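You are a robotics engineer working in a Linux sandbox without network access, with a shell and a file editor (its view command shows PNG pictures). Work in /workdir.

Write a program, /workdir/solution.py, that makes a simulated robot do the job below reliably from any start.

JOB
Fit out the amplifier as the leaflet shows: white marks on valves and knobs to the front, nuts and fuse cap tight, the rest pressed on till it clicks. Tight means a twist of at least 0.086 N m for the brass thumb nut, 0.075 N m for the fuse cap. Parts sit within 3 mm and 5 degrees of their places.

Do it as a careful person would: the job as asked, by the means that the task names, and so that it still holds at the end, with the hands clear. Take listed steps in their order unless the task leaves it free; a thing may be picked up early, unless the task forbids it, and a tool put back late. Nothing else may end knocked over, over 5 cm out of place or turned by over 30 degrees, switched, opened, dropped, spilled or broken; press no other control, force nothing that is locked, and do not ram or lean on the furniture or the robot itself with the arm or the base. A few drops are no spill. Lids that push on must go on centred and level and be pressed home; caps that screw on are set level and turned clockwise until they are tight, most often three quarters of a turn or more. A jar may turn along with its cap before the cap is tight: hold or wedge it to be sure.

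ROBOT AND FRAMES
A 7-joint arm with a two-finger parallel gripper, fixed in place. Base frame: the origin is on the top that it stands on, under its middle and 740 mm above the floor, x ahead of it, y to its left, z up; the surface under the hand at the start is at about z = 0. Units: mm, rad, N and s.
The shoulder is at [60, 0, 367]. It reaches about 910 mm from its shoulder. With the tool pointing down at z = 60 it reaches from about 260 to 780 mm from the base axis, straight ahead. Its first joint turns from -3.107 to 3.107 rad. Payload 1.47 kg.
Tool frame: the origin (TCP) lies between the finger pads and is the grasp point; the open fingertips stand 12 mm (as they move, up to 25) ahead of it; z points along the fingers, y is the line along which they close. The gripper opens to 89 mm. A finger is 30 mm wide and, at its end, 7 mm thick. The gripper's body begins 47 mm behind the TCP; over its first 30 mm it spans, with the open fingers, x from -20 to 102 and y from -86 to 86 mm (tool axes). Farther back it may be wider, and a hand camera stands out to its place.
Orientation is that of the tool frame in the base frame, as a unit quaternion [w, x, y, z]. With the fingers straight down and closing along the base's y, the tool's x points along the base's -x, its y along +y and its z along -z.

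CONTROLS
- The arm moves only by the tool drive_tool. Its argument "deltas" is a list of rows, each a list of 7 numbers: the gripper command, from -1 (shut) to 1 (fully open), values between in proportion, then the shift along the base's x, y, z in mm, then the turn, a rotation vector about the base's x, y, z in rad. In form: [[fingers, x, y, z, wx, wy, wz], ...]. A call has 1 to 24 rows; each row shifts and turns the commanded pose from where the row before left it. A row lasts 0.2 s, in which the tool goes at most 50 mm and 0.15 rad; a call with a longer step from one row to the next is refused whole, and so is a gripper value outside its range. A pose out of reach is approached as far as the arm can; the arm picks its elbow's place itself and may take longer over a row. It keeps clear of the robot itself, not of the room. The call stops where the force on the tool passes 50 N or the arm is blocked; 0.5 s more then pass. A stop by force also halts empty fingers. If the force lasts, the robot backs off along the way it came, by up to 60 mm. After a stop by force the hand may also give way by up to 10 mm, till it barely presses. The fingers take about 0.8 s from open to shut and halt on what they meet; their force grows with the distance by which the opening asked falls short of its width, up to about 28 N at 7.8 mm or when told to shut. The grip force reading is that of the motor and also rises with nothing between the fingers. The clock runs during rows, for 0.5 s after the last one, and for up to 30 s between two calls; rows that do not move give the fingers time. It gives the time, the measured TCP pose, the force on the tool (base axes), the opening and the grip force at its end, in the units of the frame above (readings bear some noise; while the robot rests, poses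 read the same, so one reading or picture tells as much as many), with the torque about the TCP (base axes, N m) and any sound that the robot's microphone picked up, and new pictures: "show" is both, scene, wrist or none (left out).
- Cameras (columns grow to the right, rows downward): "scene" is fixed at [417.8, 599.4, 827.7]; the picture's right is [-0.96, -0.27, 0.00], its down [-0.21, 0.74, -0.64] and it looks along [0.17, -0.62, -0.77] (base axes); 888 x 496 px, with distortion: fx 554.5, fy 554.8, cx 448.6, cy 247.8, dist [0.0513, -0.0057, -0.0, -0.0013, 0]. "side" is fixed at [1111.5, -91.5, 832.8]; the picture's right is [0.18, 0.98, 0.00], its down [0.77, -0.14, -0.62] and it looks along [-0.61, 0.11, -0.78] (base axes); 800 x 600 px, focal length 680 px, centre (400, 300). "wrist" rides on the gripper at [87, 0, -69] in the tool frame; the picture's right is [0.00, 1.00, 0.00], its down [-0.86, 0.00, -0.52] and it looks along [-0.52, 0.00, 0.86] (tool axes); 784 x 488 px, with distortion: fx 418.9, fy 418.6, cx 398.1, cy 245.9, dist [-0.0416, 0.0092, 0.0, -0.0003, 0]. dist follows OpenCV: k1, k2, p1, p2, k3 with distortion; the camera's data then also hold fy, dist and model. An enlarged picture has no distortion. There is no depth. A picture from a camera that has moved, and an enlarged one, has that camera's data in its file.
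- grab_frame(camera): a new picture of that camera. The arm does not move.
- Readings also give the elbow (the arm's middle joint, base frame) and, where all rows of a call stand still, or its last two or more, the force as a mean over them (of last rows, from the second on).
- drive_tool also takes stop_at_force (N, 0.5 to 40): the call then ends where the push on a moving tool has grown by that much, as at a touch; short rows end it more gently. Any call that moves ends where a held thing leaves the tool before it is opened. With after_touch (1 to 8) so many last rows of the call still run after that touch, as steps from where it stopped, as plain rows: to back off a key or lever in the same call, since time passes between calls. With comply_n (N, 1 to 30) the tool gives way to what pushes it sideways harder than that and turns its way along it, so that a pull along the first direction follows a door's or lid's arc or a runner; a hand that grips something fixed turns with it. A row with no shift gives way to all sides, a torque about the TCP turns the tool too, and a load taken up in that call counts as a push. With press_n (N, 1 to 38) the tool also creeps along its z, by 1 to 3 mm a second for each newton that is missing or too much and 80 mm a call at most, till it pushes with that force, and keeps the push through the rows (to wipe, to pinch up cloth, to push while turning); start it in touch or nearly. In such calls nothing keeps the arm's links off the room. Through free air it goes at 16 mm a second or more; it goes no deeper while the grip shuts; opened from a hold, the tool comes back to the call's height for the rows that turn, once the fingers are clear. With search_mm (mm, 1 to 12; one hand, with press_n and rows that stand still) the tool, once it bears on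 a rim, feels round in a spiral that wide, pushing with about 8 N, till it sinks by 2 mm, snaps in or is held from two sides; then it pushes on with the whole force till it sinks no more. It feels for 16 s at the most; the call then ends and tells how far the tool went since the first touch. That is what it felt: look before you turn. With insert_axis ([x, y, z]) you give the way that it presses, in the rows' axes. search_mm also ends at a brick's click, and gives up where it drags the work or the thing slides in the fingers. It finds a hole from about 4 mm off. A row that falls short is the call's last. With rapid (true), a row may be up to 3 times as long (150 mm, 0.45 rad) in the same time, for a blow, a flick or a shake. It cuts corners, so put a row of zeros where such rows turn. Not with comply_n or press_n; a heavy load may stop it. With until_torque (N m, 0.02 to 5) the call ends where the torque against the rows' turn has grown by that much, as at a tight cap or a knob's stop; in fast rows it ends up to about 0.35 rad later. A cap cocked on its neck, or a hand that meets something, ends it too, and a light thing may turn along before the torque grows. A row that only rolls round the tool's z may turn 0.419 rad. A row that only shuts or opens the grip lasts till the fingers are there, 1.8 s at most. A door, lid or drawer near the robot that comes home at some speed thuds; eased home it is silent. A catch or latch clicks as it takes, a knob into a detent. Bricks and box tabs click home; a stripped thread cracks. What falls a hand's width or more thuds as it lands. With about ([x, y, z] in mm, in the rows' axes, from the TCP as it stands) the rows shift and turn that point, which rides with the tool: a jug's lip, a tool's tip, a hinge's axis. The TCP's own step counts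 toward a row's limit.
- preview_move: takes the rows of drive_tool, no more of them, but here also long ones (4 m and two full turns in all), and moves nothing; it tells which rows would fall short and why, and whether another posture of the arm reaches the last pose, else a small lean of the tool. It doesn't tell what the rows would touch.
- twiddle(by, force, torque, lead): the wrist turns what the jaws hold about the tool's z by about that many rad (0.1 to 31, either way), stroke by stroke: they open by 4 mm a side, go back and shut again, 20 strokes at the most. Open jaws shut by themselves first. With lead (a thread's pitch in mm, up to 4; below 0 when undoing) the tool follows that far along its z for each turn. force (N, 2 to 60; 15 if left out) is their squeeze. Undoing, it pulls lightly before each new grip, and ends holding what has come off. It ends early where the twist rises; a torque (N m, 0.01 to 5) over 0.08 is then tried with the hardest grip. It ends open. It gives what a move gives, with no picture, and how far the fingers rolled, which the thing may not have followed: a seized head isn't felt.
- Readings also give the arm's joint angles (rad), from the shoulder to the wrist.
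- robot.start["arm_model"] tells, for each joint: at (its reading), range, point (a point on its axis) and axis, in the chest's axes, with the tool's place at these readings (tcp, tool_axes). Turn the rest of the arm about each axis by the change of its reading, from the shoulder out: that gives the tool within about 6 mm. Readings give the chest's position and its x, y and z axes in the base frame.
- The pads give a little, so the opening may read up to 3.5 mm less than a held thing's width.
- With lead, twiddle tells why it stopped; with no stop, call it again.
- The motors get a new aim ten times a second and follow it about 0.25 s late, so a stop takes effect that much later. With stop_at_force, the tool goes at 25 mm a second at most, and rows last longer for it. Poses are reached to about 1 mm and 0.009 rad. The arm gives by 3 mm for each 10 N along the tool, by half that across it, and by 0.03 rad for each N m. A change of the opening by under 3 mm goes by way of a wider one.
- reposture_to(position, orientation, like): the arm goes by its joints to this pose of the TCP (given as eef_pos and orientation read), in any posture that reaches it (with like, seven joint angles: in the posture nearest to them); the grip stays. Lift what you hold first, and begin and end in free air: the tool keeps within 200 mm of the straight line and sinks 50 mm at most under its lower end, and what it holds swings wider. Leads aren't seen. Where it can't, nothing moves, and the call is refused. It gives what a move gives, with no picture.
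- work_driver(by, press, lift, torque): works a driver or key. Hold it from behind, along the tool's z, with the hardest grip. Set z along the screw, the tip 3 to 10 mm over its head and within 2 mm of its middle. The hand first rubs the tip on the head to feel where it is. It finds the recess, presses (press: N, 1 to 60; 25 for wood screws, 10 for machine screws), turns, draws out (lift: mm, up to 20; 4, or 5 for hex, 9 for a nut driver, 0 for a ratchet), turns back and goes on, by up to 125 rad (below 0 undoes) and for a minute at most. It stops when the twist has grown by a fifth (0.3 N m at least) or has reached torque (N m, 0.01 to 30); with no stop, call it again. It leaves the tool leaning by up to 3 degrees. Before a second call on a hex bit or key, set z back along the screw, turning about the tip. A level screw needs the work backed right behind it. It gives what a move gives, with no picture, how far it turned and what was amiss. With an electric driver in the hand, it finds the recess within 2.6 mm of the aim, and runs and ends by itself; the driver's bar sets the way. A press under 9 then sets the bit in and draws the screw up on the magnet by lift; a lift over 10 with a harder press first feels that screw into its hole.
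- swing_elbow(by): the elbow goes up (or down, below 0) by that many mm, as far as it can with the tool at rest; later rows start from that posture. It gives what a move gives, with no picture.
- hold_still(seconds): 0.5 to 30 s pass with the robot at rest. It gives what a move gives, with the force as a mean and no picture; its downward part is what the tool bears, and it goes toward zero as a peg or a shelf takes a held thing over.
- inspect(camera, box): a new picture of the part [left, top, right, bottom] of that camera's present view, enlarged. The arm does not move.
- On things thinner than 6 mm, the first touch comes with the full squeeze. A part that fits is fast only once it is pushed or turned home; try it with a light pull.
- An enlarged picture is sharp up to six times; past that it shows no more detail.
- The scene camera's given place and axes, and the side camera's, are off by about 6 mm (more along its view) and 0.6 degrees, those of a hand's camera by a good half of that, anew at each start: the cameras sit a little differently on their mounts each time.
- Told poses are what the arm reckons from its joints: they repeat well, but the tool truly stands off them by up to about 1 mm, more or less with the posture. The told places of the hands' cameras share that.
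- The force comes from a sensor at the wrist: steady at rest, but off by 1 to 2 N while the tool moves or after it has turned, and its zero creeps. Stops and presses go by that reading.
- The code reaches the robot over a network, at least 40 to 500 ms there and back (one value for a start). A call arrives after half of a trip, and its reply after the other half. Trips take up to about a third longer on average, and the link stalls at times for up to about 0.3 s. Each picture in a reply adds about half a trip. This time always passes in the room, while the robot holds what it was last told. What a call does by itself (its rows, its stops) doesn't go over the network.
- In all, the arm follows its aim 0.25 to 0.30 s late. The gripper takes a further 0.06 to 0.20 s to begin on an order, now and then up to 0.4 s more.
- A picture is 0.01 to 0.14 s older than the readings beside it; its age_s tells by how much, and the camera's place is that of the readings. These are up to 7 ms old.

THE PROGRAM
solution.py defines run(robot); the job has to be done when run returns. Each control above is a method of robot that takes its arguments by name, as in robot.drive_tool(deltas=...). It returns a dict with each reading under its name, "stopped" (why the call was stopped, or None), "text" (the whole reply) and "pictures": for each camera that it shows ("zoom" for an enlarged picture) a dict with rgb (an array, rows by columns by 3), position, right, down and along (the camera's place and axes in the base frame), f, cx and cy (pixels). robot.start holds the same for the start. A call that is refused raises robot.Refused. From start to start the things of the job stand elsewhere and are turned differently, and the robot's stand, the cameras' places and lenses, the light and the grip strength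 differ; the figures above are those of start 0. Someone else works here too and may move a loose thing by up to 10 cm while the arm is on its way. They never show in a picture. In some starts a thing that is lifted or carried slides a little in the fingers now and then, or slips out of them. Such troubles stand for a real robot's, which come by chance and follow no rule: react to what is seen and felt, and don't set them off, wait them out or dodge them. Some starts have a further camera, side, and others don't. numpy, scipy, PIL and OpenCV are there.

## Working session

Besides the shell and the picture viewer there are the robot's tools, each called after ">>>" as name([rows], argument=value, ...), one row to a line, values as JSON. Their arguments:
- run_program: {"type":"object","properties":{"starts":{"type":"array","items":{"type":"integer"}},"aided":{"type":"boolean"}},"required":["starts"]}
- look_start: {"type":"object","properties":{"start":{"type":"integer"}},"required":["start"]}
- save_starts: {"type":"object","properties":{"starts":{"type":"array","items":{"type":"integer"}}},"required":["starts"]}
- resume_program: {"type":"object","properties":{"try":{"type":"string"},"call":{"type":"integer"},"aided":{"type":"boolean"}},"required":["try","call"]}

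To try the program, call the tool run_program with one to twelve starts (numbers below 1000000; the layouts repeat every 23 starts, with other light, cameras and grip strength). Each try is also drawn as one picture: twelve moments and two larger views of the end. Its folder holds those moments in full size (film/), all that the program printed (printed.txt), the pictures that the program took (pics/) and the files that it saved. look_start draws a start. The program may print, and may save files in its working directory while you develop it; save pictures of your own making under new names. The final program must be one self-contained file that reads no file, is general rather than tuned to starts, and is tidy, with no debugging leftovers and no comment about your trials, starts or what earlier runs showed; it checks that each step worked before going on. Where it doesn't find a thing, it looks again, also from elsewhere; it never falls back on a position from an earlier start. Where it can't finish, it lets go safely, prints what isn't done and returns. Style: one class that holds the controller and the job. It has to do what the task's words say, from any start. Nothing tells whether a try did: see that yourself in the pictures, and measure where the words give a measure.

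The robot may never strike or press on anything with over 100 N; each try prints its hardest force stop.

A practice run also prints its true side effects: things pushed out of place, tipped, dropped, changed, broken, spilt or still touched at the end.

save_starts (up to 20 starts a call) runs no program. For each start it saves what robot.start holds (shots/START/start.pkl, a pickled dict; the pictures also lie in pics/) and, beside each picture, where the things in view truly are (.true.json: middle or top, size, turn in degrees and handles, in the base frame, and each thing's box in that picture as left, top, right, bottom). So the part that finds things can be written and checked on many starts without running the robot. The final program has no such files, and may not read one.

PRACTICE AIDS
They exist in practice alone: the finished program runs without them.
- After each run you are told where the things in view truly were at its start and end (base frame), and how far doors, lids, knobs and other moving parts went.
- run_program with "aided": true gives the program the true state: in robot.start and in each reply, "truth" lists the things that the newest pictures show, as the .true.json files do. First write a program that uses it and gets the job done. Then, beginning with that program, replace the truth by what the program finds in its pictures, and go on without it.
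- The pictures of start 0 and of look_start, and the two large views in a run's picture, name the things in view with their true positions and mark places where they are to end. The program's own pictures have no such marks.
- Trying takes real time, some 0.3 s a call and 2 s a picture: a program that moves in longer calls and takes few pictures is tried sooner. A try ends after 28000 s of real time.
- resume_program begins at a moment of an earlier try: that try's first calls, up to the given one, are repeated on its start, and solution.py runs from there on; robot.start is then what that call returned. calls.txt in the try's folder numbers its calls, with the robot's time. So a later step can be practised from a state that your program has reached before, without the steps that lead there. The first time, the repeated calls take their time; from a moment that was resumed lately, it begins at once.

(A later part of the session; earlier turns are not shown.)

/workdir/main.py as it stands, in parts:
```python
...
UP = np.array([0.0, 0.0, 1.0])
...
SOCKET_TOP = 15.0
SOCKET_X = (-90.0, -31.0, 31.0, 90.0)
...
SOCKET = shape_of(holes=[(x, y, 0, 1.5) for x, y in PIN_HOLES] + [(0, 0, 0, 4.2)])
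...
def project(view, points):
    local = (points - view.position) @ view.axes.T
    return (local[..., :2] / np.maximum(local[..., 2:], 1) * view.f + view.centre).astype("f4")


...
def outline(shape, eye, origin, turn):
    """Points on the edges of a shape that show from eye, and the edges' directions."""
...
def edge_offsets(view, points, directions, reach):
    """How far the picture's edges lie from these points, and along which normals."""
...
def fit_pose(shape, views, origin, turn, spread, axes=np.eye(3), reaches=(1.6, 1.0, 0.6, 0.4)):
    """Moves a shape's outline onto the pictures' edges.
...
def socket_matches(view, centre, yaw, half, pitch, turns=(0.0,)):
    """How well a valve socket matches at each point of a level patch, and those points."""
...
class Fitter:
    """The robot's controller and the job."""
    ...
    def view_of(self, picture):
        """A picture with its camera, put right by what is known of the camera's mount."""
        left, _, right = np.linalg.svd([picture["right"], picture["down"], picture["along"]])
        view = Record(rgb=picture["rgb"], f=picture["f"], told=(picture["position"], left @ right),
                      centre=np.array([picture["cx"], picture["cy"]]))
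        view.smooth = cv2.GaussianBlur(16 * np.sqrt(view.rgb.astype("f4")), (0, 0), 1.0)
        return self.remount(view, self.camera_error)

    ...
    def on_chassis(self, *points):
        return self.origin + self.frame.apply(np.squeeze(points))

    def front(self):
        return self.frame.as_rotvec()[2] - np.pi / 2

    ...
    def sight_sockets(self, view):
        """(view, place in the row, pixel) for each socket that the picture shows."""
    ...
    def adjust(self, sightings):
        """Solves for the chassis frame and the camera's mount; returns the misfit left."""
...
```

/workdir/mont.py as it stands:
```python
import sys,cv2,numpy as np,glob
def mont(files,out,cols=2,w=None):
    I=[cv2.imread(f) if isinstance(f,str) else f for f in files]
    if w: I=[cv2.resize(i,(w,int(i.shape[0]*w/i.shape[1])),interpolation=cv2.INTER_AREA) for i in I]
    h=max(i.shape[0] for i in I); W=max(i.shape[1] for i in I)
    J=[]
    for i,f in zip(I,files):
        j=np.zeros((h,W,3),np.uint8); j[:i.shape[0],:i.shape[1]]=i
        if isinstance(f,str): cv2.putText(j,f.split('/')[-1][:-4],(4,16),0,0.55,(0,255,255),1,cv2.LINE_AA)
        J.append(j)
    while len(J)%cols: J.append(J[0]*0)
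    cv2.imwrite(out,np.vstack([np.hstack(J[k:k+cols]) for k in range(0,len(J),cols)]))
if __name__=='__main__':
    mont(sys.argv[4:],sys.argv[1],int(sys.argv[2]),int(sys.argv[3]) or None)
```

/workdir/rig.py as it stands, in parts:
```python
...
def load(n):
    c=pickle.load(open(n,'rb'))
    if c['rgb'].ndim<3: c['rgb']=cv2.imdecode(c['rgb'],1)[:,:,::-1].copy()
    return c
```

>>> run_program(starts=[1,2,3,5,6,8], aided=true)

```text
start 1: the program ran to its end; ended at 183 s after 119 calls; force stops 0; side effects: none; picture: runs/014_start1/film.png
truly, at the start (base frame, mm): transformer cover middle [583.0, -215.0, 36.0], turned 138.0 degrees; long fuse middle [711.0, -74.0, 28.0], turned 135.0 degrees; brass thumb nut middle [640.0, -279.0, 19.0], turned 135.0 degrees; blue can capacitor middle [297.0, 64.0, 36.0], turned 135.0 degrees; small valve middle [636.0, -148.0, 53.0], turned 170.0 degrees; large valve middle [687.0, -199.0, 64.0], turned 114.0 degrees; valve guard middle [750.0, -254.0, 50.0], turned 135.0 degrees; brass thumb nut middle [679.0, -318.0, 19.0], turned 135.0 degrees; blue can capacitor middle [244.0, 117.0, 36.0], turned 135.0 degrees; small valve middle [368.0, 120.0, 53.0], turned 85.0 degrees; large valve middle [317.0, 171.0, 64.0], turned 165.0 degrees; valve guard middle [262.0, 233.0, 50.0], turned 135.0 degrees; fuse cap middle [757.0, -120.0, 24.0], turned 135.0 degrees; red lamp lens middle [803.0, -166.0, 20.0], turned 135.0 degrees; large volume knob middle [435.0, 202.0, 22.0], turned 175.0 degrees; small input knob middle [382.0, 255.0, 21.0], turned 110.0 degrees
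truly, at the end (base frame, mm): transformer cover middle [583.0, -215.0, 36.0], turned 138.0 degrees; long fuse middle [711.0, -74.0, 28.0], turned 135.0 degrees; brass thumb nut middle [640.0, -279.0, 19.0], turned 135.0 degrees; blue can capacitor middle [297.0, 64.0, 36.0], turned 135.0 degrees; small valve middle [636.0, -148.0, 53.0], turned 170.0 degrees; large valve middle [687.0, -199.0, 64.0], turned 114.0 degrees; valve guard middle [750.0, -254.0, 50.0], turned 135.0 degrees; brass thumb nut middle [679.0, -318.0, 19.0], turned 135.0 degrees; blue can capacitor middle [244.0, 117.0, 36.0], turned 135.0 degrees; small valve middle [368.0, 120.0, 53.0], turned 85.0 degrees; large valve middle [317.0, 171.0, 64.0], turned 165.0 degrees; valve guard middle [262.0, 233.0, 50.0], turned 135.0 degrees; fuse cap middle [757.0, -120.0, 24.0], turned 135.0 degrees; red lamp lens middle [803.0, -166.0, 20.0], turned 135.0 degrees; large volume knob middle [435.0, 202.0, 22.0], turned 175.0 degrees; small input knob middle [382.0, 255.0, 21.0], turned 110.0 degrees
59837341
340 False 535.9145869618374 [0.447, -0.986, 0.005, 2.925, -0.274, 0.929, 0.791] -0.09104492814846976
170 False 490.12664736507224 [0.464, -0.974, -0.033, 2.929, -0.297, 0.89, 0.689] 0.6878230140651218
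-170 True 204.23992253261946 [1.253, -0.806, -1.627, 2.026, -0.372, 0.89, -1.052] 1.2096655077367524
-340 True 41.44758583919622 [1.888, -1.072, -1.97, 1.108, -0.449, 1.237, -1.176] 1.2969998468378918
transformer cover [-200.07   84.12  -48.65] yaw 48 lean 0 cost 1.3 True [1.962, -0.81, -2.194, 1.787, -0.789, 0.972, -0.737] 1.23 52.5
brass thumb nut [-284.91   88.61  -48.65] yaw 25 lean 0 cost 2.1 True [2.147, -0.97, -2.316, 1.367, -0.738, 1.122, -0.506] 0.89 58.4
brass thumb nut [-340.06   88.78  -48.65] yaw 45 lean 0 cost 1.6 True [2.288, -1.182, -2.295, 0.929, -0.798, 1.309, -0.974] 1.26 64.7
capacitor [200.16  87.17 -48.65] yaw 45 lean 0 cost 0.5 True [0.93, -0.588, -0.85, 2.985, -0.705, 0.702, -0.04] 0.52 75.8
capacitor [275.12  86.95 -48.65] yaw 75 lean 0 cost 1.1 True [1.101, -0.716, -0.763, 3.075, -0.719, 0.768, -0.276] 0.75 81.9
small valve [-189.72   -1.47  -48.65] yaw 97 lean 0 cost 4.0 True [2.129, -0.927, -2.135, 1.632, -0.864, 1.087, -1.452] 1.95 91.2
small valve [189.29  -2.6  -48.65] yaw -5 lean 0 cost 1.7 True [1.309, -0.206, -0.993, 2.726, -0.321, 0.559, 0.688] -0.46 99.9
large valve [-261.84   -1.26  -48.65] yaw 24 lean 0 cost 1.7 True [2.327, -1.009, -2.323, 1.278, -0.738, 1.155, -0.367] 0.73 108.9
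large valve [261.42  -2.82 -48.65] yaw 75 lean 0 cost 1.7 True [1.611, -0.4, -1.131, 2.777, -0.625, 0.646, -0.271] 0.72 118.4
valve guard [-346.     -5.96  -48.65] yaw -15 lean 7 cost 11.2 True [2.503, -1.178, -2.496, 0.86, -0.639, 1.131, 0.129] 0.1 128.9
valve guard [344.13  -8.01 -48.65] yaw 95 lean 0 cost 0.9 True [1.82, -0.347, -1.066, 2.791, -0.552, 0.599, -0.408] 0.8 138.6
fuse [-190.74 -106.83  -48.65] yaw 45 lean 0 cost 0.0 True [2.552, -0.977, -2.389, 1.293, -0.679, 1.129, -0.56] 0.9 147.5
fuse cap [-255.79 -106.64  -48.65] yaw 45 lean 0 cost 4.1 True [2.688, -1.194, -2.436, 0.815, -0.674, 1.306, -0.73] 0.96 153.7
lamp lens [-320.84 -106.44  -48.65] yaw -5 lean 14 cost 20.7 True [2.627, -1.175, -2.515, 0.897, -0.634, 0.974, 0.087] 0.14 160.8
large knob [ 199.58 -107.99  -48.65] yaw 85 lean 0 cost 0.8 True [2.384, -0.492, -1.901, 2.36, -0.719, 0.747, -0.476] 1.0 170.4
small knob [ 274.54 -108.21  -48.65] yaw 20 lean 0 cost 1.0 True [2.662, -0.267, -2.019, 2.443, -0.419, 0.618, 0.618] -0.31 177.9
done 182.7 185.86518716812134 []

start 2: the program ran to its end; ended at 188 s after 127 calls; force stops 0; side effects: pressed on wally- with the arm or base; picture: runs/014_start2/film.png
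truly, at the start (base frame, mm): transformer cover middle [583.0, -215.0, 36.0], turned 138.0 degrees; long fuse middle [711.0, -74.0, 28.0], turned 135.0 degrees; brass thumb nut middle [640.0, -279.0, 19.0], turned 135.0 degrees; blue can capacitor middle [297.0, 64.0, 36.0], turned 135.0 degrees; small valve middle [636.0, -148.0, 53.0], turned 170.0 degrees; large valve middle [687.0, -199.0, 64.0], turned 114.0 degrees; valve guard middle [750.0, -254.0, 50.0], turned 135.0 degrees; brass thumb nut middle [679.0, -318.0, 19.0], turned 135.0 degrees; blue can capacitor middle [244.0, 117.0, 36.0], turned 135.0 degrees; small valve middle [368.0, 120.0, 53.0], turned 85.0 degrees; large valve middle [317.0, 171.0, 64.0], turned 165.0 degrees; valve guard middle [262.0, 233.0, 50.0], turned 135.0 degrees; fuse cap middle [757.0, -120.0, 24.0], turned 135.0 degrees; red lamp lens middle [803.0, -166.0, 20.0], turned 135.0 degrees; large volume knob middle [435.0, 202.0, 22.0], turned 175.0 degrees; small input knob middle [382.0, 255.0, 21.0], turned 110.0 degrees
truly, at the end (base frame, mm): transformer cover middle [610.0, -203.0, 36.0], turned 144.0 degrees; long fuse middle [711.0, -74.0, 28.0], turned 135.0 degrees; brass thumb nut middle [640.0, -279.0, 19.0], turned 135.0 degrees; blue can capacitor middle [297.0, 64.0, 36.0], turned 135.0 degrees; small valve middle [636.0, -148.0, 53.0], turned 170.0 degrees; large valve middle [687.0, -199.0, 64.0], turned 114.0 degrees; valve guard middle [750.0, -254.0, 50.0], turned 135.0 degrees; brass thumb nut middle [679.0, -318.0, 19.0], turned 135.0 degrees; blue can capacitor middle [244.0, 117.0, 36.0], turned 135.0 degrees; small valve middle [368.0, 120.0, 53.0], turned 85.0 degrees; large valve middle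 [317.0, 171.0, 64.0], turned 165.0 degrees; valve guard middle [262.0, 233.0, 50.0], turned 135.0 degrees; fuse cap middle [757.0, -120.0, 24.0], turned 135.0 degrees; red lamp lens middle [803.0, -166.0, 20.0], turned 135.0 degrees; large volume knob middle [435.0, 202.0, 22.0], turned 175.0 degrees; small input knob middle [382.0, 255.0, 21.0], turned 110.0 degrees
.609, 2.838, -0.846, 1.021, 0.822] 1.3037093381732365
transformer cover [-199.11   86.03  -49.5 ] yaw 48 lean 0 cost 1.4 True [1.824, -1.026, -1.941, 1.759, -1.059, 1.159, -0.611] 1.23 56.2
MOVED None cov_hover {'name': 'transformer cover', 'centre': [610.0, -203.0, 36.0], 'size': [70.0, 54.0, 47.0], 'yaw': 144.0, 'tilt': 0, 'foot_top_z': [12.0, 59.0]} from [ 583. -216.   12.] hand [ 583.05 -215.9    89.48]
transformer cover [-209.36   57.87  -49.5 ] yaw 54 lean 7 cost 9.6 True [1.84, -1.114, -1.909, 1.689, -1.04, 1.129, -0.745] 1.3 61.7
brass thumb nut [-283.9    91.33  -49.5 ] yaw 96 lean 0 cost 2.1 True [1.993, -1.215, -1.92, 1.325, -1.124, 1.346, -1.607] 2.12 69.3
brass thumb nut [-339.05   92.02  -49.5 ] yaw 46 lean 0 cost 1.6 True [2.222, -1.286, -2.03, 0.913, -1.065, 1.412, -0.915] 1.27 76.3
capacitor [201.13  85.28 -49.5 ] yaw 46 lean 0 cost 0.5 True [1.189, -0.836, -1.155, 2.946, -1.014, 0.927, 0.168] 0.53 85.7
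capacitor [276.08  84.34 -49.5 ] yaw 76 lean 0 cost 1.1 True [1.332, -0.906, -1.052, 3.04, -0.99, 0.96, -0.098] 0.76 91.6
small valve [-189.57    0.35  -49.5 ] yaw 80 lean 0 cost 29.5 True [2.047, -1.082, -1.946, 1.607, -1.065, 1.229, -1.065] 1.65 102.1
small valve [189.41  -4.39 -49.5 ] yaw -5 lean 0 cost 1.7 True [1.628, -0.435, -1.354, 2.698, -0.721, 0.675, 0.984] -0.46 110.4
large valve [-261.69    1.25  -49.5 ] yaw 24 lean 0 cost 1.7 True [2.248, -1.112, -2.135, 1.255, -0.927, 1.246, -0.302] 0.73 119.1
large valve [261.53  -5.29 -49.5 ] yaw 75 lean 0 cost 1.7 True [1.806, -0.644, -1.339, 2.74, -0.929, 0.824, -0.042] 0.72 127.4
valve guard [-345.89   -2.65  -49.5 ] yaw -14 lean 7 cost 11.3 True [2.443, -1.248, -2.283, 0.829, -0.855, 1.206, 0.168] 0.1 136.1
valve guard [344.19 -11.27 -49.5 ] yaw 96 lean 0 cost 0.9 True [2.059, -0.585, -1.33, 2.747, -0.88, 0.771, -0.175] 0.81 145.7
fuse [-191.6 -105.   -49.5] yaw 46 lean 0 cost 0.0 True [2.447, -1.082, -2.173, 1.278, -0.887, 1.218, -0.489] 0.91 154.3
fuse cap [-256.64 -104.18  -49.5 ] yaw 46 lean 0 cost 4.1 True [2.625, -1.257, -2.222, 0.803, -0.881, 1.37, -0.689] 0.97 159.9
lamp lens [-321.69 -103.37  -49.5 ] yaw -4 lean 14 cost 29.8 True [2.557, -1.248, -2.297, 0.866, -0.86, 1.054, 0.129] 0.15 166.5
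large knob [ 198.7  -109.87  -49.5 ] yaw 85 lean 0 cost 1.0 True [2.283, -0.733, -1.766, 2.328, -0.969, 0.918, -0.312] 1.0 175.7
small knob [ 273.64 -110.81  -49.5 ] yaw 20 lean 0 cost 1.3 True [2.471, -0.463, -1.831, 2.421, -0.707, 0.723, 0.827] -0.31 182.9
done 187.5 202.98943161964417 []

start 3: the program ran to its end; ended at 146 s after 119 calls; force stops 0; side effects: none; picture: runs/014_start3/film.png
truly, at the start (base frame, mm): transformer cover middle [583.0, -215.0, 36.0], turned 138.0 degrees; long fuse middle [711.0, -74.0, 28.0], turned 135.0 degrees; brass thumb nut middle [640.0, -279.0, 19.0], turned 135.0 degrees; blue can capacitor middle [297.0, 64.0, 36.0], turned 135.0 degrees; small valve middle [636.0, -148.0, 53.0], turned 170.0 degrees; large valve middle [687.0, -199.0, 64.0], turned 114.0 degrees; valve guard middle [750.0, -254.0, 50.0], turned 135.0 degrees; brass thumb nut middle [679.0, -318.0, 19.0], turned 135.0 degrees; blue can capacitor middle [244.0, 117.0, 36.0], turned 135.0 degrees; small valve middle [368.0, 120.0, 53.0], turned 85.0 degrees; large valve middle [317.0, 171.0, 64.0], turned 165.0 degrees; valve guard middle [262.0, 233.0, 50.0], turned 135.0 degrees; fuse cap middle [757.0, -120.0, 24.0], turned 135.0 degrees; red lamp lens middle [803.0, -166.0, 20.0], turned 135.0 degrees; large volume knob middle [435.0, 202.0, 22.0], turned 175.0 degrees; small input knob middle [382.0, 255.0, 21.0], turned 110.0 degrees
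truly, at the end (base frame, mm): transformer cover middle [583.0, -215.0, 36.0], turned 138.0 degrees; long fuse middle [711.0, -74.0, 28.0], turned 135.0 degrees; brass thumb nut middle [640.0, -279.0, 19.0], turned 135.0 degrees; blue can capacitor middle [297.0, 64.0, 36.0], turned 135.0 degrees; small valve middle [636.0, -148.0, 53.0], turned 170.0 degrees; large valve middle [687.0, -199.0, 64.0], turned 114.0 degrees; valve guard middle [750.0, -254.0, 50.0], turned 135.0 degrees; brass thumb nut middle [679.0, -318.0, 19.0], turned 135.0 degrees; blue can capacitor middle [244.0, 117.0, 36.0], turned 135.0 degrees; small valve middle [368.0, 120.0, 53.0], turned 85.0 degrees; large valve middle [317.0, 171.0, 64.0], turned 165.0 degrees; valve guard middle [262.0, 233.0, 50.0], turned 135.0 degrees; fuse cap middle [757.0, -120.0, 24.0], turned 135.0 degrees; red lamp lens middle [803.0, -166.0, 20.0], turned 135.0 degrees; large volume knob middle [435.0, 202.0, 22.0], turned 175.0 degrees; small input knob middle [382.0, 255.0, 21.0], turned 110.0 degrees
34.146737575531006
340 False 535.0427996894437 [0.426, -0.997, 0.044, 2.932, -0.237, 0.934, 0.777] -0.0943083662441695
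170 False 489.69972387352357 [0.442, -0.984, 0.007, 2.927, -0.257, 0.894, 0.689] 0.6814358276096915
-170 True 204.5209037425471 [1.255, -0.78, -1.637, 2.023, -0.339, 0.888, -1.075] 1.2064742014009084
-340 True 41.849798365372635 [1.897, -1.063, -1.99, 1.098, -0.428, 1.241, -1.182] 1.2945885921724454
transformer cover [-200.92   83.41  -49.46] yaw 48 lean 0 cost 1.2 True [1.97, -0.798, -2.21, 1.789, -0.777, 0.963, -0.747] 1.23 43.6
brass thumb nut [-285.78   87.5   -49.46] yaw 25 lean 0 cost 2.1 True [2.162, -0.956, -2.344, 1.367, -0.709, 1.115, -0.517] 0.88 48.5
brass thumb nut [-340.94   87.4   -49.46] yaw 45 lean 0 cost 1.6 True [2.295, -1.157, -2.339, 0.953, -0.757, 1.278, -0.974] 1.26 53.2
capacitor [199.29  88.36 -49.46] yaw 45 lean 0 cost 0.5 True [0.894, -0.571, -0.81, 2.986, -0.661, 0.686, -0.072] 0.52 61.0
capacitor [274.24  88.5  -49.46] yaw 75 lean 0 cost 1.2 True [1.091, -0.71, -0.747, 3.075, -0.705, 0.761, -0.278] 0.74 65.5
small valve [-190.17   -2.13  -49.46] yaw 97 lean 0 cost 4.0 True [2.145, -0.911, -2.159, 1.63, -0.846, 1.079, -1.456] 1.95 74.6
small valve [188.84  -1.46 -49.46] yaw -5 lean 0 cost 1.7 True [1.285, -0.201, -0.965, 2.73, -0.309, 0.552, 0.679] -0.46 81.6
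large valve [-262.29   -2.26  -49.46] yaw 24 lean 0 cost 1.7 True [0.133, 0.958, -0.689, 1.283, 0.62, 1.112, -1.031] 0.73 89.1
large valve [260.97  -1.33 -49.46] yaw 75 lean 0 cost 1.7 True [1.159, -0.241, -0.625, 2.808, -0.272, 0.545, -0.534] 0.72 95.6
valve guard [-346.43   -7.36  -49.46] yaw -15 lean 7 cost 11.2 True [-0.054, 1.206, -0.733, 0.841, 0.757, 1.171, -0.354] 0.09 103.4
valve guard [343.71  -6.13 -49.46] yaw 95 lean 0 cost 0.9 True [1.335, -0.218, -0.525, 2.813, -0.222, 0.529, -0.644] 0.8 111.4
fuse [-190.69 -107.49  -49.46] yaw 45 lean 0 cost 0.0 True [0.335, 0.953, -0.695, 1.302, 0.62, 1.105, -1.208] 0.9 118.5
fuse cap [-255.74 -107.61  -49.46] yaw 45 lean 0 cost 4.1 True [0.089, 1.171, -0.632, 0.826, 0.607, 1.285, -1.164] 0.95 122.9
lamp lens [-320.79 -107.72  -49.46] yaw -5 lean 14 cost 29.3 True [0.093, 1.211, -0.744, 0.871, 0.829, 1.04, -0.433] 0.13 128.4
large knob [ 199.64 -106.8   -49.46] yaw 85 lean 0 cost 1.0 True [1.173, 0.194, -0.668, 2.403, 0.213, 0.595, -1.157] 1.0 136.3
small knob [ 274.59 -106.66  -49.46] yaw 20 lean 0 cost 1.2 True [1.538, 0.169, -0.848, 2.454, 0.225, 0.585, 0.154] -0.31 142.3
done 145.9 169.60095739364624 []

start 5: the program crashed; ended at 26 s after 21 calls; force stops 0; side effects: none; picture: runs/014_start5/film.png
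truly, at the start (base frame, mm): transformer cover middle [583.0, -215.0, 36.0], turned 138.0 degrees; long fuse middle [711.0, -74.0, 28.0], turned 135.0 degrees; brass thumb nut middle [640.0, -279.0, 19.0], turned 135.0 degrees; blue can capacitor middle [297.0, 64.0, 36.0], turned 135.0 degrees; small valve middle [636.0, -148.0, 53.0], turned 170.0 degrees; large valve middle [687.0, -199.0, 64.0], turned 114.0 degrees; valve guard middle [750.0, -254.0, 50.0], turned 135.0 degrees; brass thumb nut middle [679.0, -318.0, 19.0], turned 135.0 degrees; blue can capacitor middle [244.0, 117.0, 36.0], turned 135.0 degrees; small valve middle [368.0, 120.0, 53.0], turned 85.0 degrees; large valve middle [317.0, 171.0, 64.0], turned 165.0 degrees; valve guard middle [262.0, 233.0, 50.0], turned 135.0 degrees; fuse cap middle [757.0, -120.0, 24.0], turned 135.0 degrees; red lamp lens middle [803.0, -166.0, 20.0], turned 135.0 degrees; large volume knob middle [435.0, 202.0, 22.0], turned 175.0 degrees; small input knob middle [382.0, 255.0, 21.0], turned 110.0 degrees
truly, at the end (base frame, mm): transformer cover middle [583.0, -215.0, 36.0], turned 138.0 degrees; long fuse middle [711.0, -74.0, 28.0], turned 135.0 degrees; brass thumb nut middle [640.0, -279.0, 19.0], turned 135.0 degrees; blue can capacitor middle [297.0, 64.0, 36.0], turned 135.0 degrees; small valve middle [636.0, -148.0, 53.0], turned 170.0 degrees; large valve middle [687.0, -199.0, 64.0], turned 114.0 degrees; valve guard middle [750.0, -254.0, 50.0], turned 135.0 degrees; brass thumb nut middle [679.0, -318.0, 19.0], turned 135.0 degrees; blue can capacitor middle [244.0, 117.0, 36.0], turned 135.0 degrees; small valve middle [368.0, 120.0, 53.0], turned 85.0 degrees; large valve middle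 [317.0, 171.0, 64.0], turned 165.0 degrees; valve guard middle [262.0, 233.0, 50.0], turned 135.0 degrees; fuse cap middle [757.0, -120.0, 24.0], turned 135.0 degrees; red lamp lens middle [803.0, -166.0, 20.0], turned 135.0 degrees; large volume knob middle [435.0, 202.0, 22.0], turned 175.0 degrees; small input knob middle [382.0, 255.0, 21.0], turned 110.0 degrees
16 things at start
namespace(position=array([ 86.7 ,   0.04, -68.9 ]), f=418.9, axes=array([[-0.  ,  1.  ,  0.  ],
       [-0.86,  0.  , -0.52],
       [-0.52, -0.  ,  0.86]]), centre=array([398.1, 245.9]), size=array([784, 488]))
[501.64 -21.17  62.  ] 45.0 [-0.611, -0.691, 0.496, 2.644, 0.576, 0.637, -0.426]
Traceback (most recent call last):
  File "solution.py", line 22, in run
    f.adjust=adjust; f.tag='cal'; f.calibrate(); print('t',f.reading['time'],time.time()-t0)
                                  ~~~~~~~~~~~^^
  File "/workdir/main.py", line 465, in calibrate
    raise RuntimeError("the amplifier could not be measured")
RuntimeError: the amplifier could not be measured

start 6: the program crashed; ended at 27 s after 21 calls; force stops 0; side effects: none; picture: runs/014_start6/film.png
truly, at the start (base frame, mm): transformer cover middle [583.0, -215.0, 36.0], turned 138.0 degrees; long fuse middle [711.0, -74.0, 28.0], turned 135.0 degrees; brass thumb nut middle [640.0, -279.0, 19.0], turned 135.0 degrees; blue can capacitor middle [297.0, 64.0, 36.0], turned 135.0 degrees; small valve middle [636.0, -148.0, 53.0], turned 170.0 degrees; large valve middle [687.0, -199.0, 64.0], turned 114.0 degrees; valve guard middle [750.0, -254.0, 50.0], turned 135.0 degrees; brass thumb nut middle [679.0, -318.0, 19.0], turned 135.0 degrees; blue can capacitor middle [244.0, 117.0, 36.0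], turned 135.0 degrees; small valve middle [368.0, 120.0, 53.0], turned 85.0 degrees; large valve middle [317.0, 171.0, 64.0], turned 165.0 degrees; valve guard middle [262.0, 233.0, 50.0], turned 135.0 degrees; fuse cap middle [757.0, -120.0, 24.0], turned 135.0 degrees; red lamp lens middle [803.0, -166.0, 20.0], turned 135.0 degrees; large volume knob middle [435.0, 202.0, 22.0], turned 175.0 degrees; small input knob middle [382.0, 255.0, 21.0], turned 110.0 degrees
truly, at the end (base frame, mm): transformer cover middle [583.0, -215.0, 36.0], turned 138.0 degrees; long fuse middle [711.0, -74.0, 28.0], turned 135.0 degrees; brass thumb nut middle [640.0, -279.0, 19.0], turned 135.0 degrees; blue can capacitor middle [297.0, 64.0, 36.0], turned 135.0 degrees; small valve middle [636.0, -148.0, 53.0], turned 170.0 degrees; large valve middle [687.0, -199.0, 64.0], turned 114.0 degrees; valve guard middle [750.0, -254.0, 50.0], turned 135.0 degrees; brass thumb nut middle [679.0, -318.0, 19.0], turned 135.0 degrees; blue can capacitor middle [244.0, 117.0, 36.0], turned 135.0 degrees; small valve middle [368.0, 120.0, 53.0], turned 85.0 degrees; large valve middle [317.0, 171.0, 64.0], turned 165.0 degrees; valve guard middle [262.0, 233.0, 50.0], turned 135.0 degrees; fuse cap middle [757.0, -120.0, 24.0], turned 135.0 degrees; red lamp lens middle [803.0, -166.0, 20.0], turned 135.0 degrees; large volume knob middle [435.0, 202.0, 22.0], turned 175.0 degrees; small input knob middle [382.0, 255.0, 21.0], turned 110.0 degrees
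16 things at start
namespace(position=array([ 86.5,  -0.4, -68.7]), f=418.9, axes=array([[ 0.  ,  1.  ,  0.  ],
       [-0.86,  0.  , -0.52],
       [-0.52,  0.  ,  0.86]]), centre=array([398.1, 245.9]), size=array([784, 488]))
[497.21 -16.23  62.  ] 45.11256523732135 [-0.583, -0.684, 0.454, 2.649, 0.525, 0.627, -0.389]
Traceback (most recent call last):
  File "solution.py", line 22, in run
    f.adjust=adjust; f.tag='cal'; f.calibrate(); print('t',f.reading['time'],time.time()-t0)
                                  ~~~~~~~~~~~^^
  File "/workdir/main.py", line 465, in calibrate
    raise RuntimeError("the amplifier could not be measured")
RuntimeError: the amplifier could not be measured

start 8: the program ran to its end; ended at 164 s after 119 calls; force stops 0; side effects: none; picture: runs/014_start8/film.png
truly, at the start (base frame, mm): transformer cover middle [583.0, -215.0, 36.0], turned 138.0 degrees; long fuse middle [711.0, -74.0, 28.0], turned 135.0 degrees; brass thumb nut middle [640.0, -279.0, 19.0], turned 135.0 degrees; blue can capacitor middle [297.0, 64.0, 36.0], turned 135.0 degrees; small valve middle [636.0, -148.0, 53.0], turned 170.0 degrees; large valve middle [687.0, -199.0, 64.0], turned 114.0 degrees; valve guard middle [750.0, -254.0, 50.0], turned 135.0 degrees; brass thumb nut middle [679.0, -318.0, 19.0], turned 135.0 degrees; blue can capacitor middle [244.0, 117.0, 36.0], turned 135.0 degrees; small valve middle [368.0, 120.0, 53.0], turned 85.0 degrees; large valve middle [317.0, 171.0, 64.0], turned 165.0 degrees; valve guard middle [262.0, 233.0, 50.0], turned 135.0 degrees; fuse cap middle [757.0, -120.0, 24.0], turned 135.0 degrees; red lamp lens middle [803.0, -166.0, 20.0], turned 135.0 degrees; large volume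 knob middle [435.0, 202.0, 22.0], turned 175.0 degrees; small input knob middle [382.0, 255.0, 21.0], turned 110.0 degrees
truly, at the end (base frame, mm): transformer cover middle [583.0, -215.0, 36.0], turned 138.0 degrees; long fuse middle [711.0, -74.0, 28.0], turned 135.0 degrees; brass thumb nut middle [640.0, -279.0, 19.0], turned 135.0 degrees; blue can capacitor middle [297.0, 64.0, 36.0], turned 135.0 degrees; small valve middle [636.0, -148.0, 53.0], turned 170.0 degrees; large valve middle [687.0, -199.0, 64.0], turned 114.0 degrees; valve guard middle [750.0, -254.0, 50.0], turned 135.0 degrees; brass thumb nut middle [679.0, -318.0, 19.0], turned 135.0 degrees; blue can capacitor middle [244.0, 117.0, 36.0], turned 135.0 degrees; small valve middle [368.0, 120.0, 53.0], turned 85.0 degrees; large valve middle [317.0, 171.0, 64.0], turned 165.0 degrees; valve guard middle [262.0, 233.0, 50.0], turned 135.0 degrees; fuse cap middle [757.0, -120.0, 24.0], turned 135.0 degrees; red lamp lens middle [803.0, -166.0, 20.0], turned 135.0 degrees; large volume knob middle [435.0, 202.0, 22.0], turned 175.0 degrees; small input knob middle [382.0, 255.0, 21.0], turned 110.0 degrees
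7910156
340 False 535.7604990743102 [0.492, -0.976, -0.037, 2.918, -0.326, 0.953, 0.852] -0.09224243698212264
170 False 489.95091927080824 [0.506, -0.965, -0.07, 2.922, -0.351, 0.902, 0.77] 0.6802862187075283
-170 True 204.35694008050865 [1.251, -0.867, -1.599, 2.019, -0.454, 0.913, -0.988] 1.20521567344597
-340 True 41.639450185311034 [1.883, -1.103, -1.923, 1.091, -0.501, 1.26, -1.152] 1.2935534488196065
transformer cover [-200.4    83.63  -48.94] yaw 48 lean 0 cost 1.3 True [1.932, -0.843, -2.147, 1.78, -0.841, 1.004, -0.714] 1.23 46.8
brass thumb nut [-285.26   87.72  -48.94] yaw 25 lean 0 cost 2.1 True [2.122, -0.998, -2.265, 1.358, -0.784, 1.15, -0.487] 0.88 51.7
brass thumb nut [-340.42   87.63  -48.94] yaw 45 lean 0 cost 1.6 True [2.272, -1.196, -2.253, 0.932, -0.841, 1.316, -0.946] 1.26 57.3
capacitor [199.81  88.55 -48.94] yaw 45 lean 0 cost 0.5 True [0.965, -0.616, -0.895, 2.979, -0.752, 0.728, -0.005] 0.52 67.3
capacitor [274.76  88.68 -48.94] yaw 75 lean 0 cost 1.2 True [1.15, -0.749, -0.831, 3.07, -0.78, 0.799, -0.223] 0.74 72.5
small valve [-189.65   -1.92  -48.94] yaw 97 lean 0 cost 4.0 True [2.098, -0.974, -2.072, 1.627, -0.932, 1.129, -1.424] 1.95 80.8
small valve [189.36  -1.27 -48.94] yaw -5 lean 0 cost 1.7 True [1.395, -0.243, -1.091, 2.726, -0.398, 0.567, 0.745] -0.46 88.5
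large valve [-261.77   -2.04  -48.94] yaw 24 lean 0 cost 1.7 True [2.327, -1.018, -2.316, 1.267, -0.749, 1.168, -0.365] 0.73 96.8
large valve [261.48  -1.14 -48.94] yaw 75 lean 0 cost 1.7 True [1.637, -0.412, -1.159, 2.777, -0.654, 0.646, -0.25] 0.72 104.2
valve guard [-345.91   -7.13  -48.94] yaw -15 lean 7 cost 11.2 True [2.505, -1.182, -2.489, 0.853, -0.649, 1.14, 0.134] 0.09 114.4
valve guard [344.22  -5.95 -48.94] yaw 95 lean 0 cost 0.9 True [1.836, -0.351, -1.079, 2.789, -0.567, 0.604, -0.391] 0.8 123.5
fuse [-190.18 -107.28  -48.94] yaw 45 lean 0 cost 0.0 True [2.543, -0.972, -2.386, 1.307, -0.677, 1.117, -0.56] 0.9 131.5
fuse cap [-255.23 -107.39  -48.94] yaw 45 lean 0 cost 4.1 True [2.679, -1.203, -2.41, 0.81, -0.696, 1.312, -0.726] 0.95 136.3
lamp lens [-320.28 -107.5   -48.94] yaw -5 lean 14 cost 22.9 True [2.634, -1.173, -2.529, 0.894, -0.628, 0.974, 0.098] 0.13 142.5
large knob [ 200.15 -106.61  -48.94] yaw 85 lean 0 cost 0.8 True [2.374, -0.506, -1.887, 2.358, -0.737, 0.761, -0.466] 1.0 152.5
small knob [ 275.1  -106.48  -48.94] yaw 20 lean 0 cost 1.1 True [2.649, -0.271, -2.004, 2.442, -0.433, 0.63, 0.632] -0.31 159.2
done 164.0 184.22282791137695 []
```

```bash
cd /workdir; for s in 1 2 3 5 6 8; do echo == $s; grep -E "^BA|^t |^-?[0-9]+ (True|False)" runs/014_start$s/printed.txt; ls -l --time-style=full-iso runs/014_start$s/{001_find.pkl,printed.txt} | awk '{print $7}'; done; cat runs/014_start2/calls.txt | head -5; python3 - <<'E'
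from rig import *
from mont import mont
import glob
mont([load(n)['rgb'][:,:,::-1].copy() for s in (5,6) for n in sorted(glob.glob(f'runs/014_start{s}/00*.pkl'))[:8]],'view/a.png',4,470)
E
```

```text
== 1
BA 22 0.12405606729490057 [-3.87  0.67  0.91] [ 0.51 -0.16  0.25] [500.41 -15.29  60.65] 45.170597955282865
t 33.8 36.02993559837341
340 False 535.9145869618374 [0.447, -0.986, 0.005, 2.925, -0.274, 0.929, 0.791] -0.09104492814846976
170 False 490.12664736507224 [0.464, -0.974, -0.033, 2.929, -0.297, 0.89, 0.689] 0.6878230140651218
-170 True 204.23992253261946 [1.253, -0.806, -1.627, 2.026, -0.372, 0.89, -1.052] 1.2096655077367524
-340 True 41.44758583919622 [1.888, -1.072, -1.97, 1.108, -0.449, 1.237, -1.176] 1.2969998468378918
22:28:07.893988690
22:31:06.972965468
== 2
BA 25 0.1355117540808837 [1.13 2.48 4.48] [ 0.02 -0.23  0.76] [500.53 -15.39  61.5 ] 45.71559329214856
t 33.1 39.781068563461304
340 False 534.7762325730213 [0.89, -1.026, -0.4, 2.883, -0.7, 1.114, 1.161] -0.07330340994239659
170 False 487.47679908945975 [0.885, -1.093, -0.422, 2.908, -0.721, 1.122, 1.056] 0.7094567839274606
-170 False 200.8410937319856 [0.899, -1.021, -0.447, 2.88, -0.742, 1.075, 1.037] 1.218799739231283
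-340 False 37.97783901054356 [0.853, -1.019, -0.609, 2.838, -0.846, 1.021, 0.822] 1.3037093381732365
22:27:42.689611813
22:30:57.854096845
== 3
BA 20 0.07404716435443394 [-1.31 -1.6   2.67] [-0.1  -0.05 -0.  ] [500.26 -14.8   61.46] 44.898119544324175
t 28.1 34.146737575531006
340 False 535.0427996894437 [0.426, -0.997, 0.044, 2.932, -0.237, 0.934, 0.777] -0.0943083662441695
170 False 489.69972387352357 [0.442, -0.984, 0.007, 2.927, -0.257, 0.894, 0.689] 0.6814358276096915
-170 True 204.5209037425471 [1.255, -0.78, -1.637, 2.023, -0.339, 0.888, -1.075] 1.2064742014009084
-340 True 41.849798365372635 [1.897, -1.063, -1.99, 1.098, -0.428, 1.241, -1.182] 1.2945885921724454
22:27:42.158268313
22:30:24.521048594
== 5
22:28:07.380388963
22:28:32.461755150
== 6
22:27:41.680644031
22:28:08.105754122
== 8
BA 20 0.11805770208879031 [ 1.76 -3.09  1.35] [-0.07  0.51 -0.16] [500.77 -15.02  60.94] 44.90186862779222
t 30.2 36.73841857910156
340 False 535.7604990743102 [0.492, -0.976, -0.037, 2.918, -0.326, 0.953, 0.852] -0.09224243698212264
170 False 489.95091927080824 [0.506, -0.965, -0.07, 2.922, -0.351, 0.902, 0.77] 0.6802862187075283
-170 True 204.35694008050865 [1.251, -0.867, -1.599, 2.019, -0.454, 0.913, -0.988] 1.20521567344597
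-340 True 41.639450185311034 [1.883, -1.103, -1.923, 1.091, -0.501, 1.26, -1.152] 1.2935534488196065
22:27:41.865991144
22:30:39.296815832
1 0.2 s grab_frame
2 1.9 s drive_tool
3 5.6 s reposture_to
4 5.9 s inspect
5 10.2 s drive_tool
```

View /workdir/view/a.png

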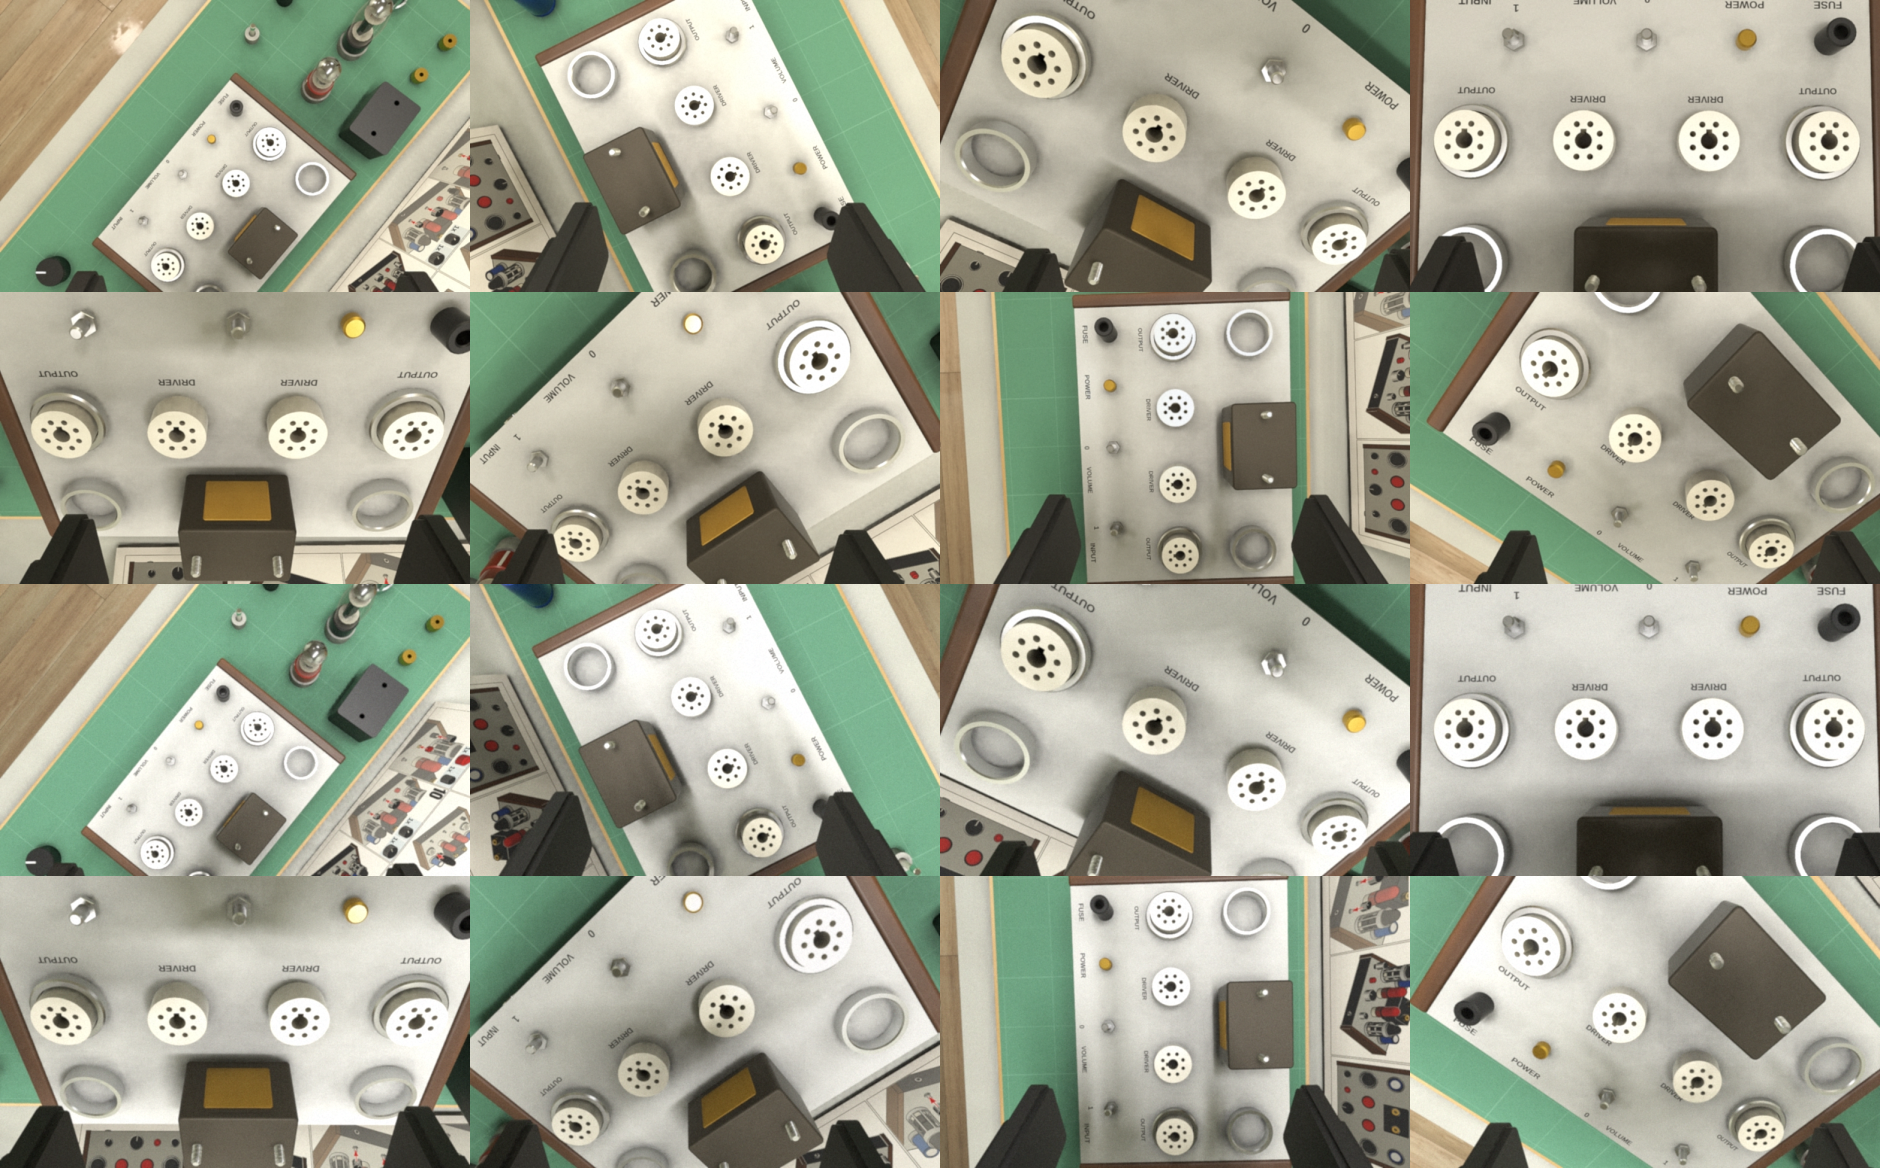

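View /workdir/runs/014_start2/film.png

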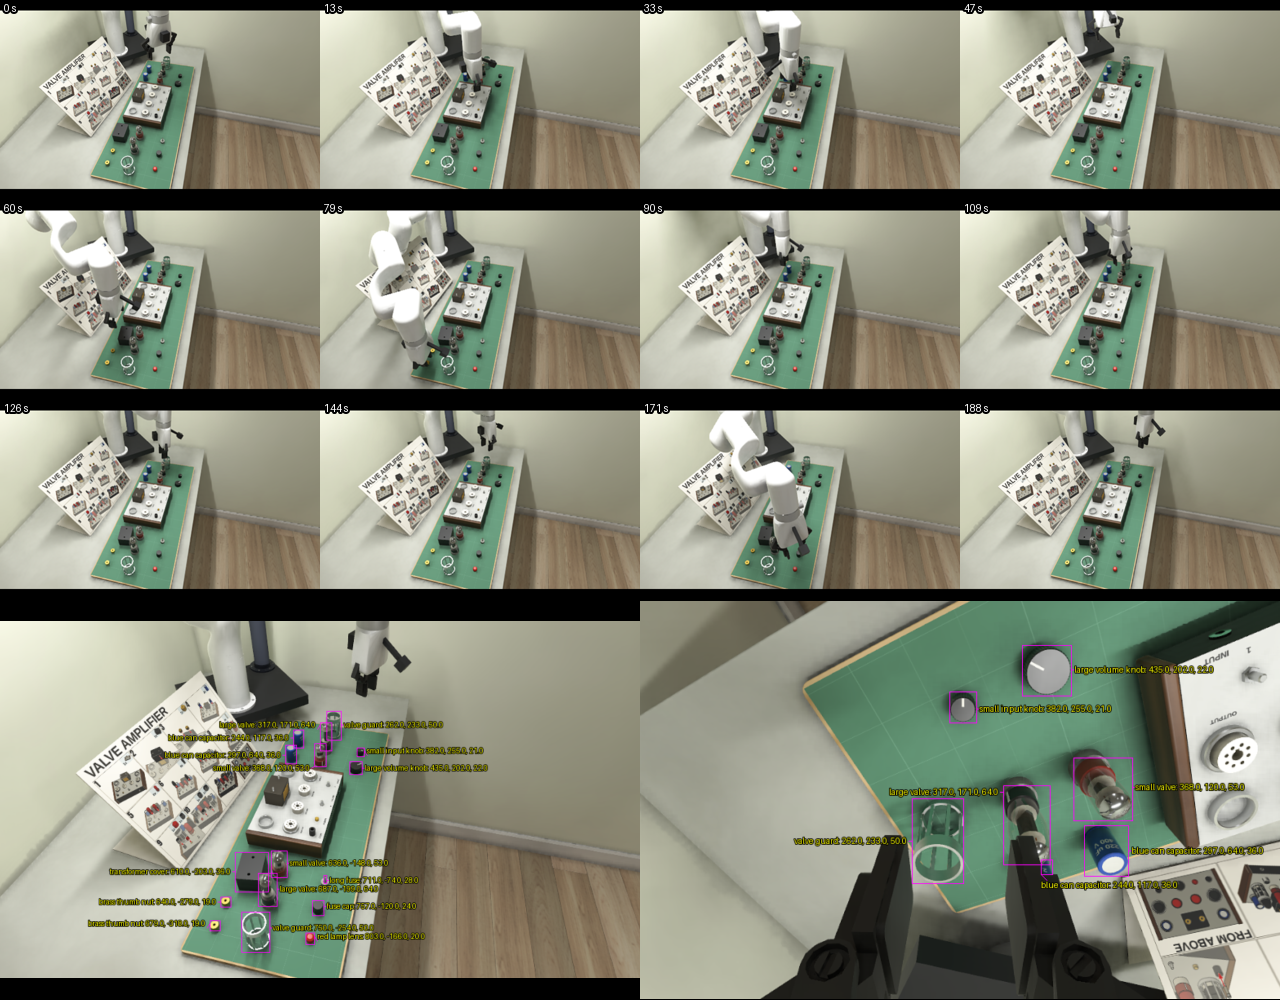

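```bash
cd /workdir; cat > t8.py <<'E'
from rig import *
import glob,sys
class R: start=pickle.load(open('shots/0/start.pkl','rb'))
for s in (1,2,3,5,6,8):
    f=Fitter(R); S=[]
    for n in sorted(glob.glob(f'runs/014_start{s}/*_cal.pkl')):
        c=load(n); f.origin=c['origin']; f.frame=c['frame']; v=f.view_of(c); o=[]
        for x in SOCKET_X:
            match, points = socket_matches(v, f.on_chassis([x, 0, SOCKET_TOP]), f.front(), 27, 0.25)
            p=points.reshape(-1, 3)[match.argmax()]
            centre, _, share = fit_pose(SOCKET, [v], p, f.frame, [1, 1, 0, 0, 0, 0], reaches=(0.6, 0.5, 0.4))
            o+=[match.max(),share,np.linalg.norm(centre-p)]
        if s in(1,5): print(s,np.array(o))
        S+=f.sight_sockets(v)
    print(s,len(S),f.adjust(S) if len(S)>5 else 0,f.camera_error[:3],np.degrees(f.camera_error[3:]),f.origin,np.degrees(f.front()))
E
python3 t8.py
```

```text
1 [0.83 0.52 0.14 0.89 0.55 0.18 0.88 0.62 0.12 0.85 0.8  0.04]
1 [0.86 0.85 0.13 0.87 0.89 0.11 0.85 0.97 0.06 0.85 0.98 0.2 ]
1 [0.86 0.97 0.13 0.92 0.97 0.08 0.91 0.98 0.06 0.86 0.98 0.06]
1 [0.86 0.88 0.06 0.87 0.88 0.06 0.85 0.94 0.11 0.86 0.88 0.15]
1 [0.88 0.97 0.13 0.82 0.85 0.13 0.87 0.85 0.11 0.81 0.83 0.23]
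1 [0.87 0.58 0.19 0.9  0.49 0.21 0.88 0.51 0.14 0.82 0.6  0.17]
1 [0.86 1.   0.09 0.88 0.94 0.01 0.86 0.85 0.11 0.85 0.68 0.23]
1 22 0.12405606729490057 [-3.87  0.67  0.91] [ 0.51 -0.16  0.25] [500.41 -15.29  60.65] 45.170597955282865
2 25 0.1355117540808837 [1.13 2.48 4.48] [ 0.02 -0.23  0.76] [500.53 -15.39  61.5 ] 45.71559329214856
3 20 0.07404716435443394 [-1.31 -1.6   2.67] [-0.1  -0.05 -0.  ] [500.26 -14.8   61.46] 44.898119544324175
5 [0.79 0.4  0.32 0.84 0.37 0.52 0.83 0.32 0.46 0.81 0.34 0.39]
5 [0.85 0.51 0.22 0.86 0.52 0.13 0.84 0.57 0.16 0.82 0.69 0.01]
5 [0.84 0.54 0.15 0.88 0.49 0.15 0.88 0.46 0.17 0.83 0.6  0.15]
5 [0.85 0.54 0.15 0.84 0.54 0.22 0.84 0.51 0.19 0.84 0.57 0.25]
5 [0.86 0.51 0.08 0.79 0.45 0.25 0.83 0.48 0.17 0.63 0.49 0.23]
5 [0.84 0.34 0.34 0.84 0.42 0.39 0.83 0.35 0.39 0.77 0.42 0.45]
5 [0.83 0.52 0.18 0.84 0.48 0.23 0.82 0.41 0.21 0.82 0.42 0.35]
5 1 0 [0. 0. 0.] [0. 0. 0.] [501.64 -21.17  62.  ] 45.0
6 2 0 [0. 0. 0.] [0. 0. 0.] [497.21 -16.23  62.  ] 45.11256523732135
8 20 0.11805770208879031 [ 1.76 -3.09  1.35] [-0.07  0.51 -0.16] [500.77 -15.02  60.94] 44.90186862779222
```

```bash
cd /workdir; cat > t8.py <<'E'
from rig import *
import glob,sys
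class R: start=pickle.load(open('shots/0/start.pkl','rb'))
for s in (1,2,3,5,6,8):
    f=Fitter(R); S=[]; B={0.5:[],1:[],2.2:[]}
    for n in sorted(glob.glob(f'runs/014_start{s}/*_cal.pkl')):
        c=load(n); f.origin=c['origin']; f.frame=c['frame']; v=f.view_of(c); o=[]
        for x in SOCKET_X:
            match, points = socket_matches(v, f.on_chassis([x, 0, SOCKET_TOP]), f.front(), 27, 0.25)
            w=np.maximum(match-0.9*match.max(),0); p=np.tensordot(w,points,2)/w.sum()
            if match.max()>.7: S.append((v,x,project(v,p)))
            for g in B:
                u=Record(**vars(v)); u.smooth=cv2.GaussianBlur(255*(v.rgb.astype('f4')/255)**g,(0,0),1.0)
                P,D=outline(Record(rims=[],walls=[],lines=[],holes=SOCKET.holes[:8]),v.position,p,f.frame)
                off,N,wt=edge_offsets(u,P,D,0.7); out=np.cross(D,UP); B[g].append(np.mean(off*np.sign((N*out).sum(1)))*v.f/np.linalg.norm(p-v.position))
    print(s,len(S),f.adjust(S) if len(S)>5 else 0,f.camera_error[:3],np.degrees(f.camera_error[3:]),f.origin,np.degrees(f.front()),{g:np.round([np.median(B[g]),np.std(B[g])],2) for g in B})
E
python3 t8.py
```

```text
1 28 0.10762843251976863 [-3.94  0.86  0.84] [ 0.48 -0.19  0.38] [500.42 -15.34  60.7 ] 45.31378283317487 {0.5: array([-0.34,  0.08]), 1: array([-0.27,  0.08]), 2.2: array([-0.15,  0.07])}
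2 28 0.1288266789512718 [1.1  2.84 4.35] [-0.07 -0.24  0.77] [500.53 -15.44  61.54] 45.73111140594653 {0.5: array([-0.3 ,  0.09]), 1: array([-0.22,  0.08]), 2.2: array([-0.07,  0.07])}
3 28 0.10335847545057432 [-1.22 -1.22  2.72] [-0.21 -0.03 -0.03] [500.3  -14.87  61.36] 44.86173501987182 {0.5: array([-0.35,  0.1 ]), 1: array([-0.25,  0.08]), 2.2: array([-0.04,  0.06])}
5 27 0.1441178325030841 [-5.59 -0.24 -2.53] [ 0.   -0.18  0.71] [501.46 -16.21  61.91] 45.70009687438209 {0.5: array([-0.73,  0.14]), 1: array([-0.57,  0.12]), 2.2: array([-0.27,  0.12])}
6 28 0.10641671139944249 [-0.11 -1.61  0.69] [-0.23  0.1  -0.01] [500.49 -15.36  61.2 ] 45.101432640369936 {0.5: array([-0.76,  0.13]), 1: array([-0.6,  0.1]), 2.2: array([-0.25,  0.11])}
8 28 0.12546027713519559 [ 1.53 -2.84  1.27] [-0.1   0.46 -0.13] [500.67 -15.04  61.09] 44.94320027550037 {0.5: array([-0.36,  0.11]), 1: array([-0.28,  0.1 ]), 2.2: array([-0.1,  0.1])}
```

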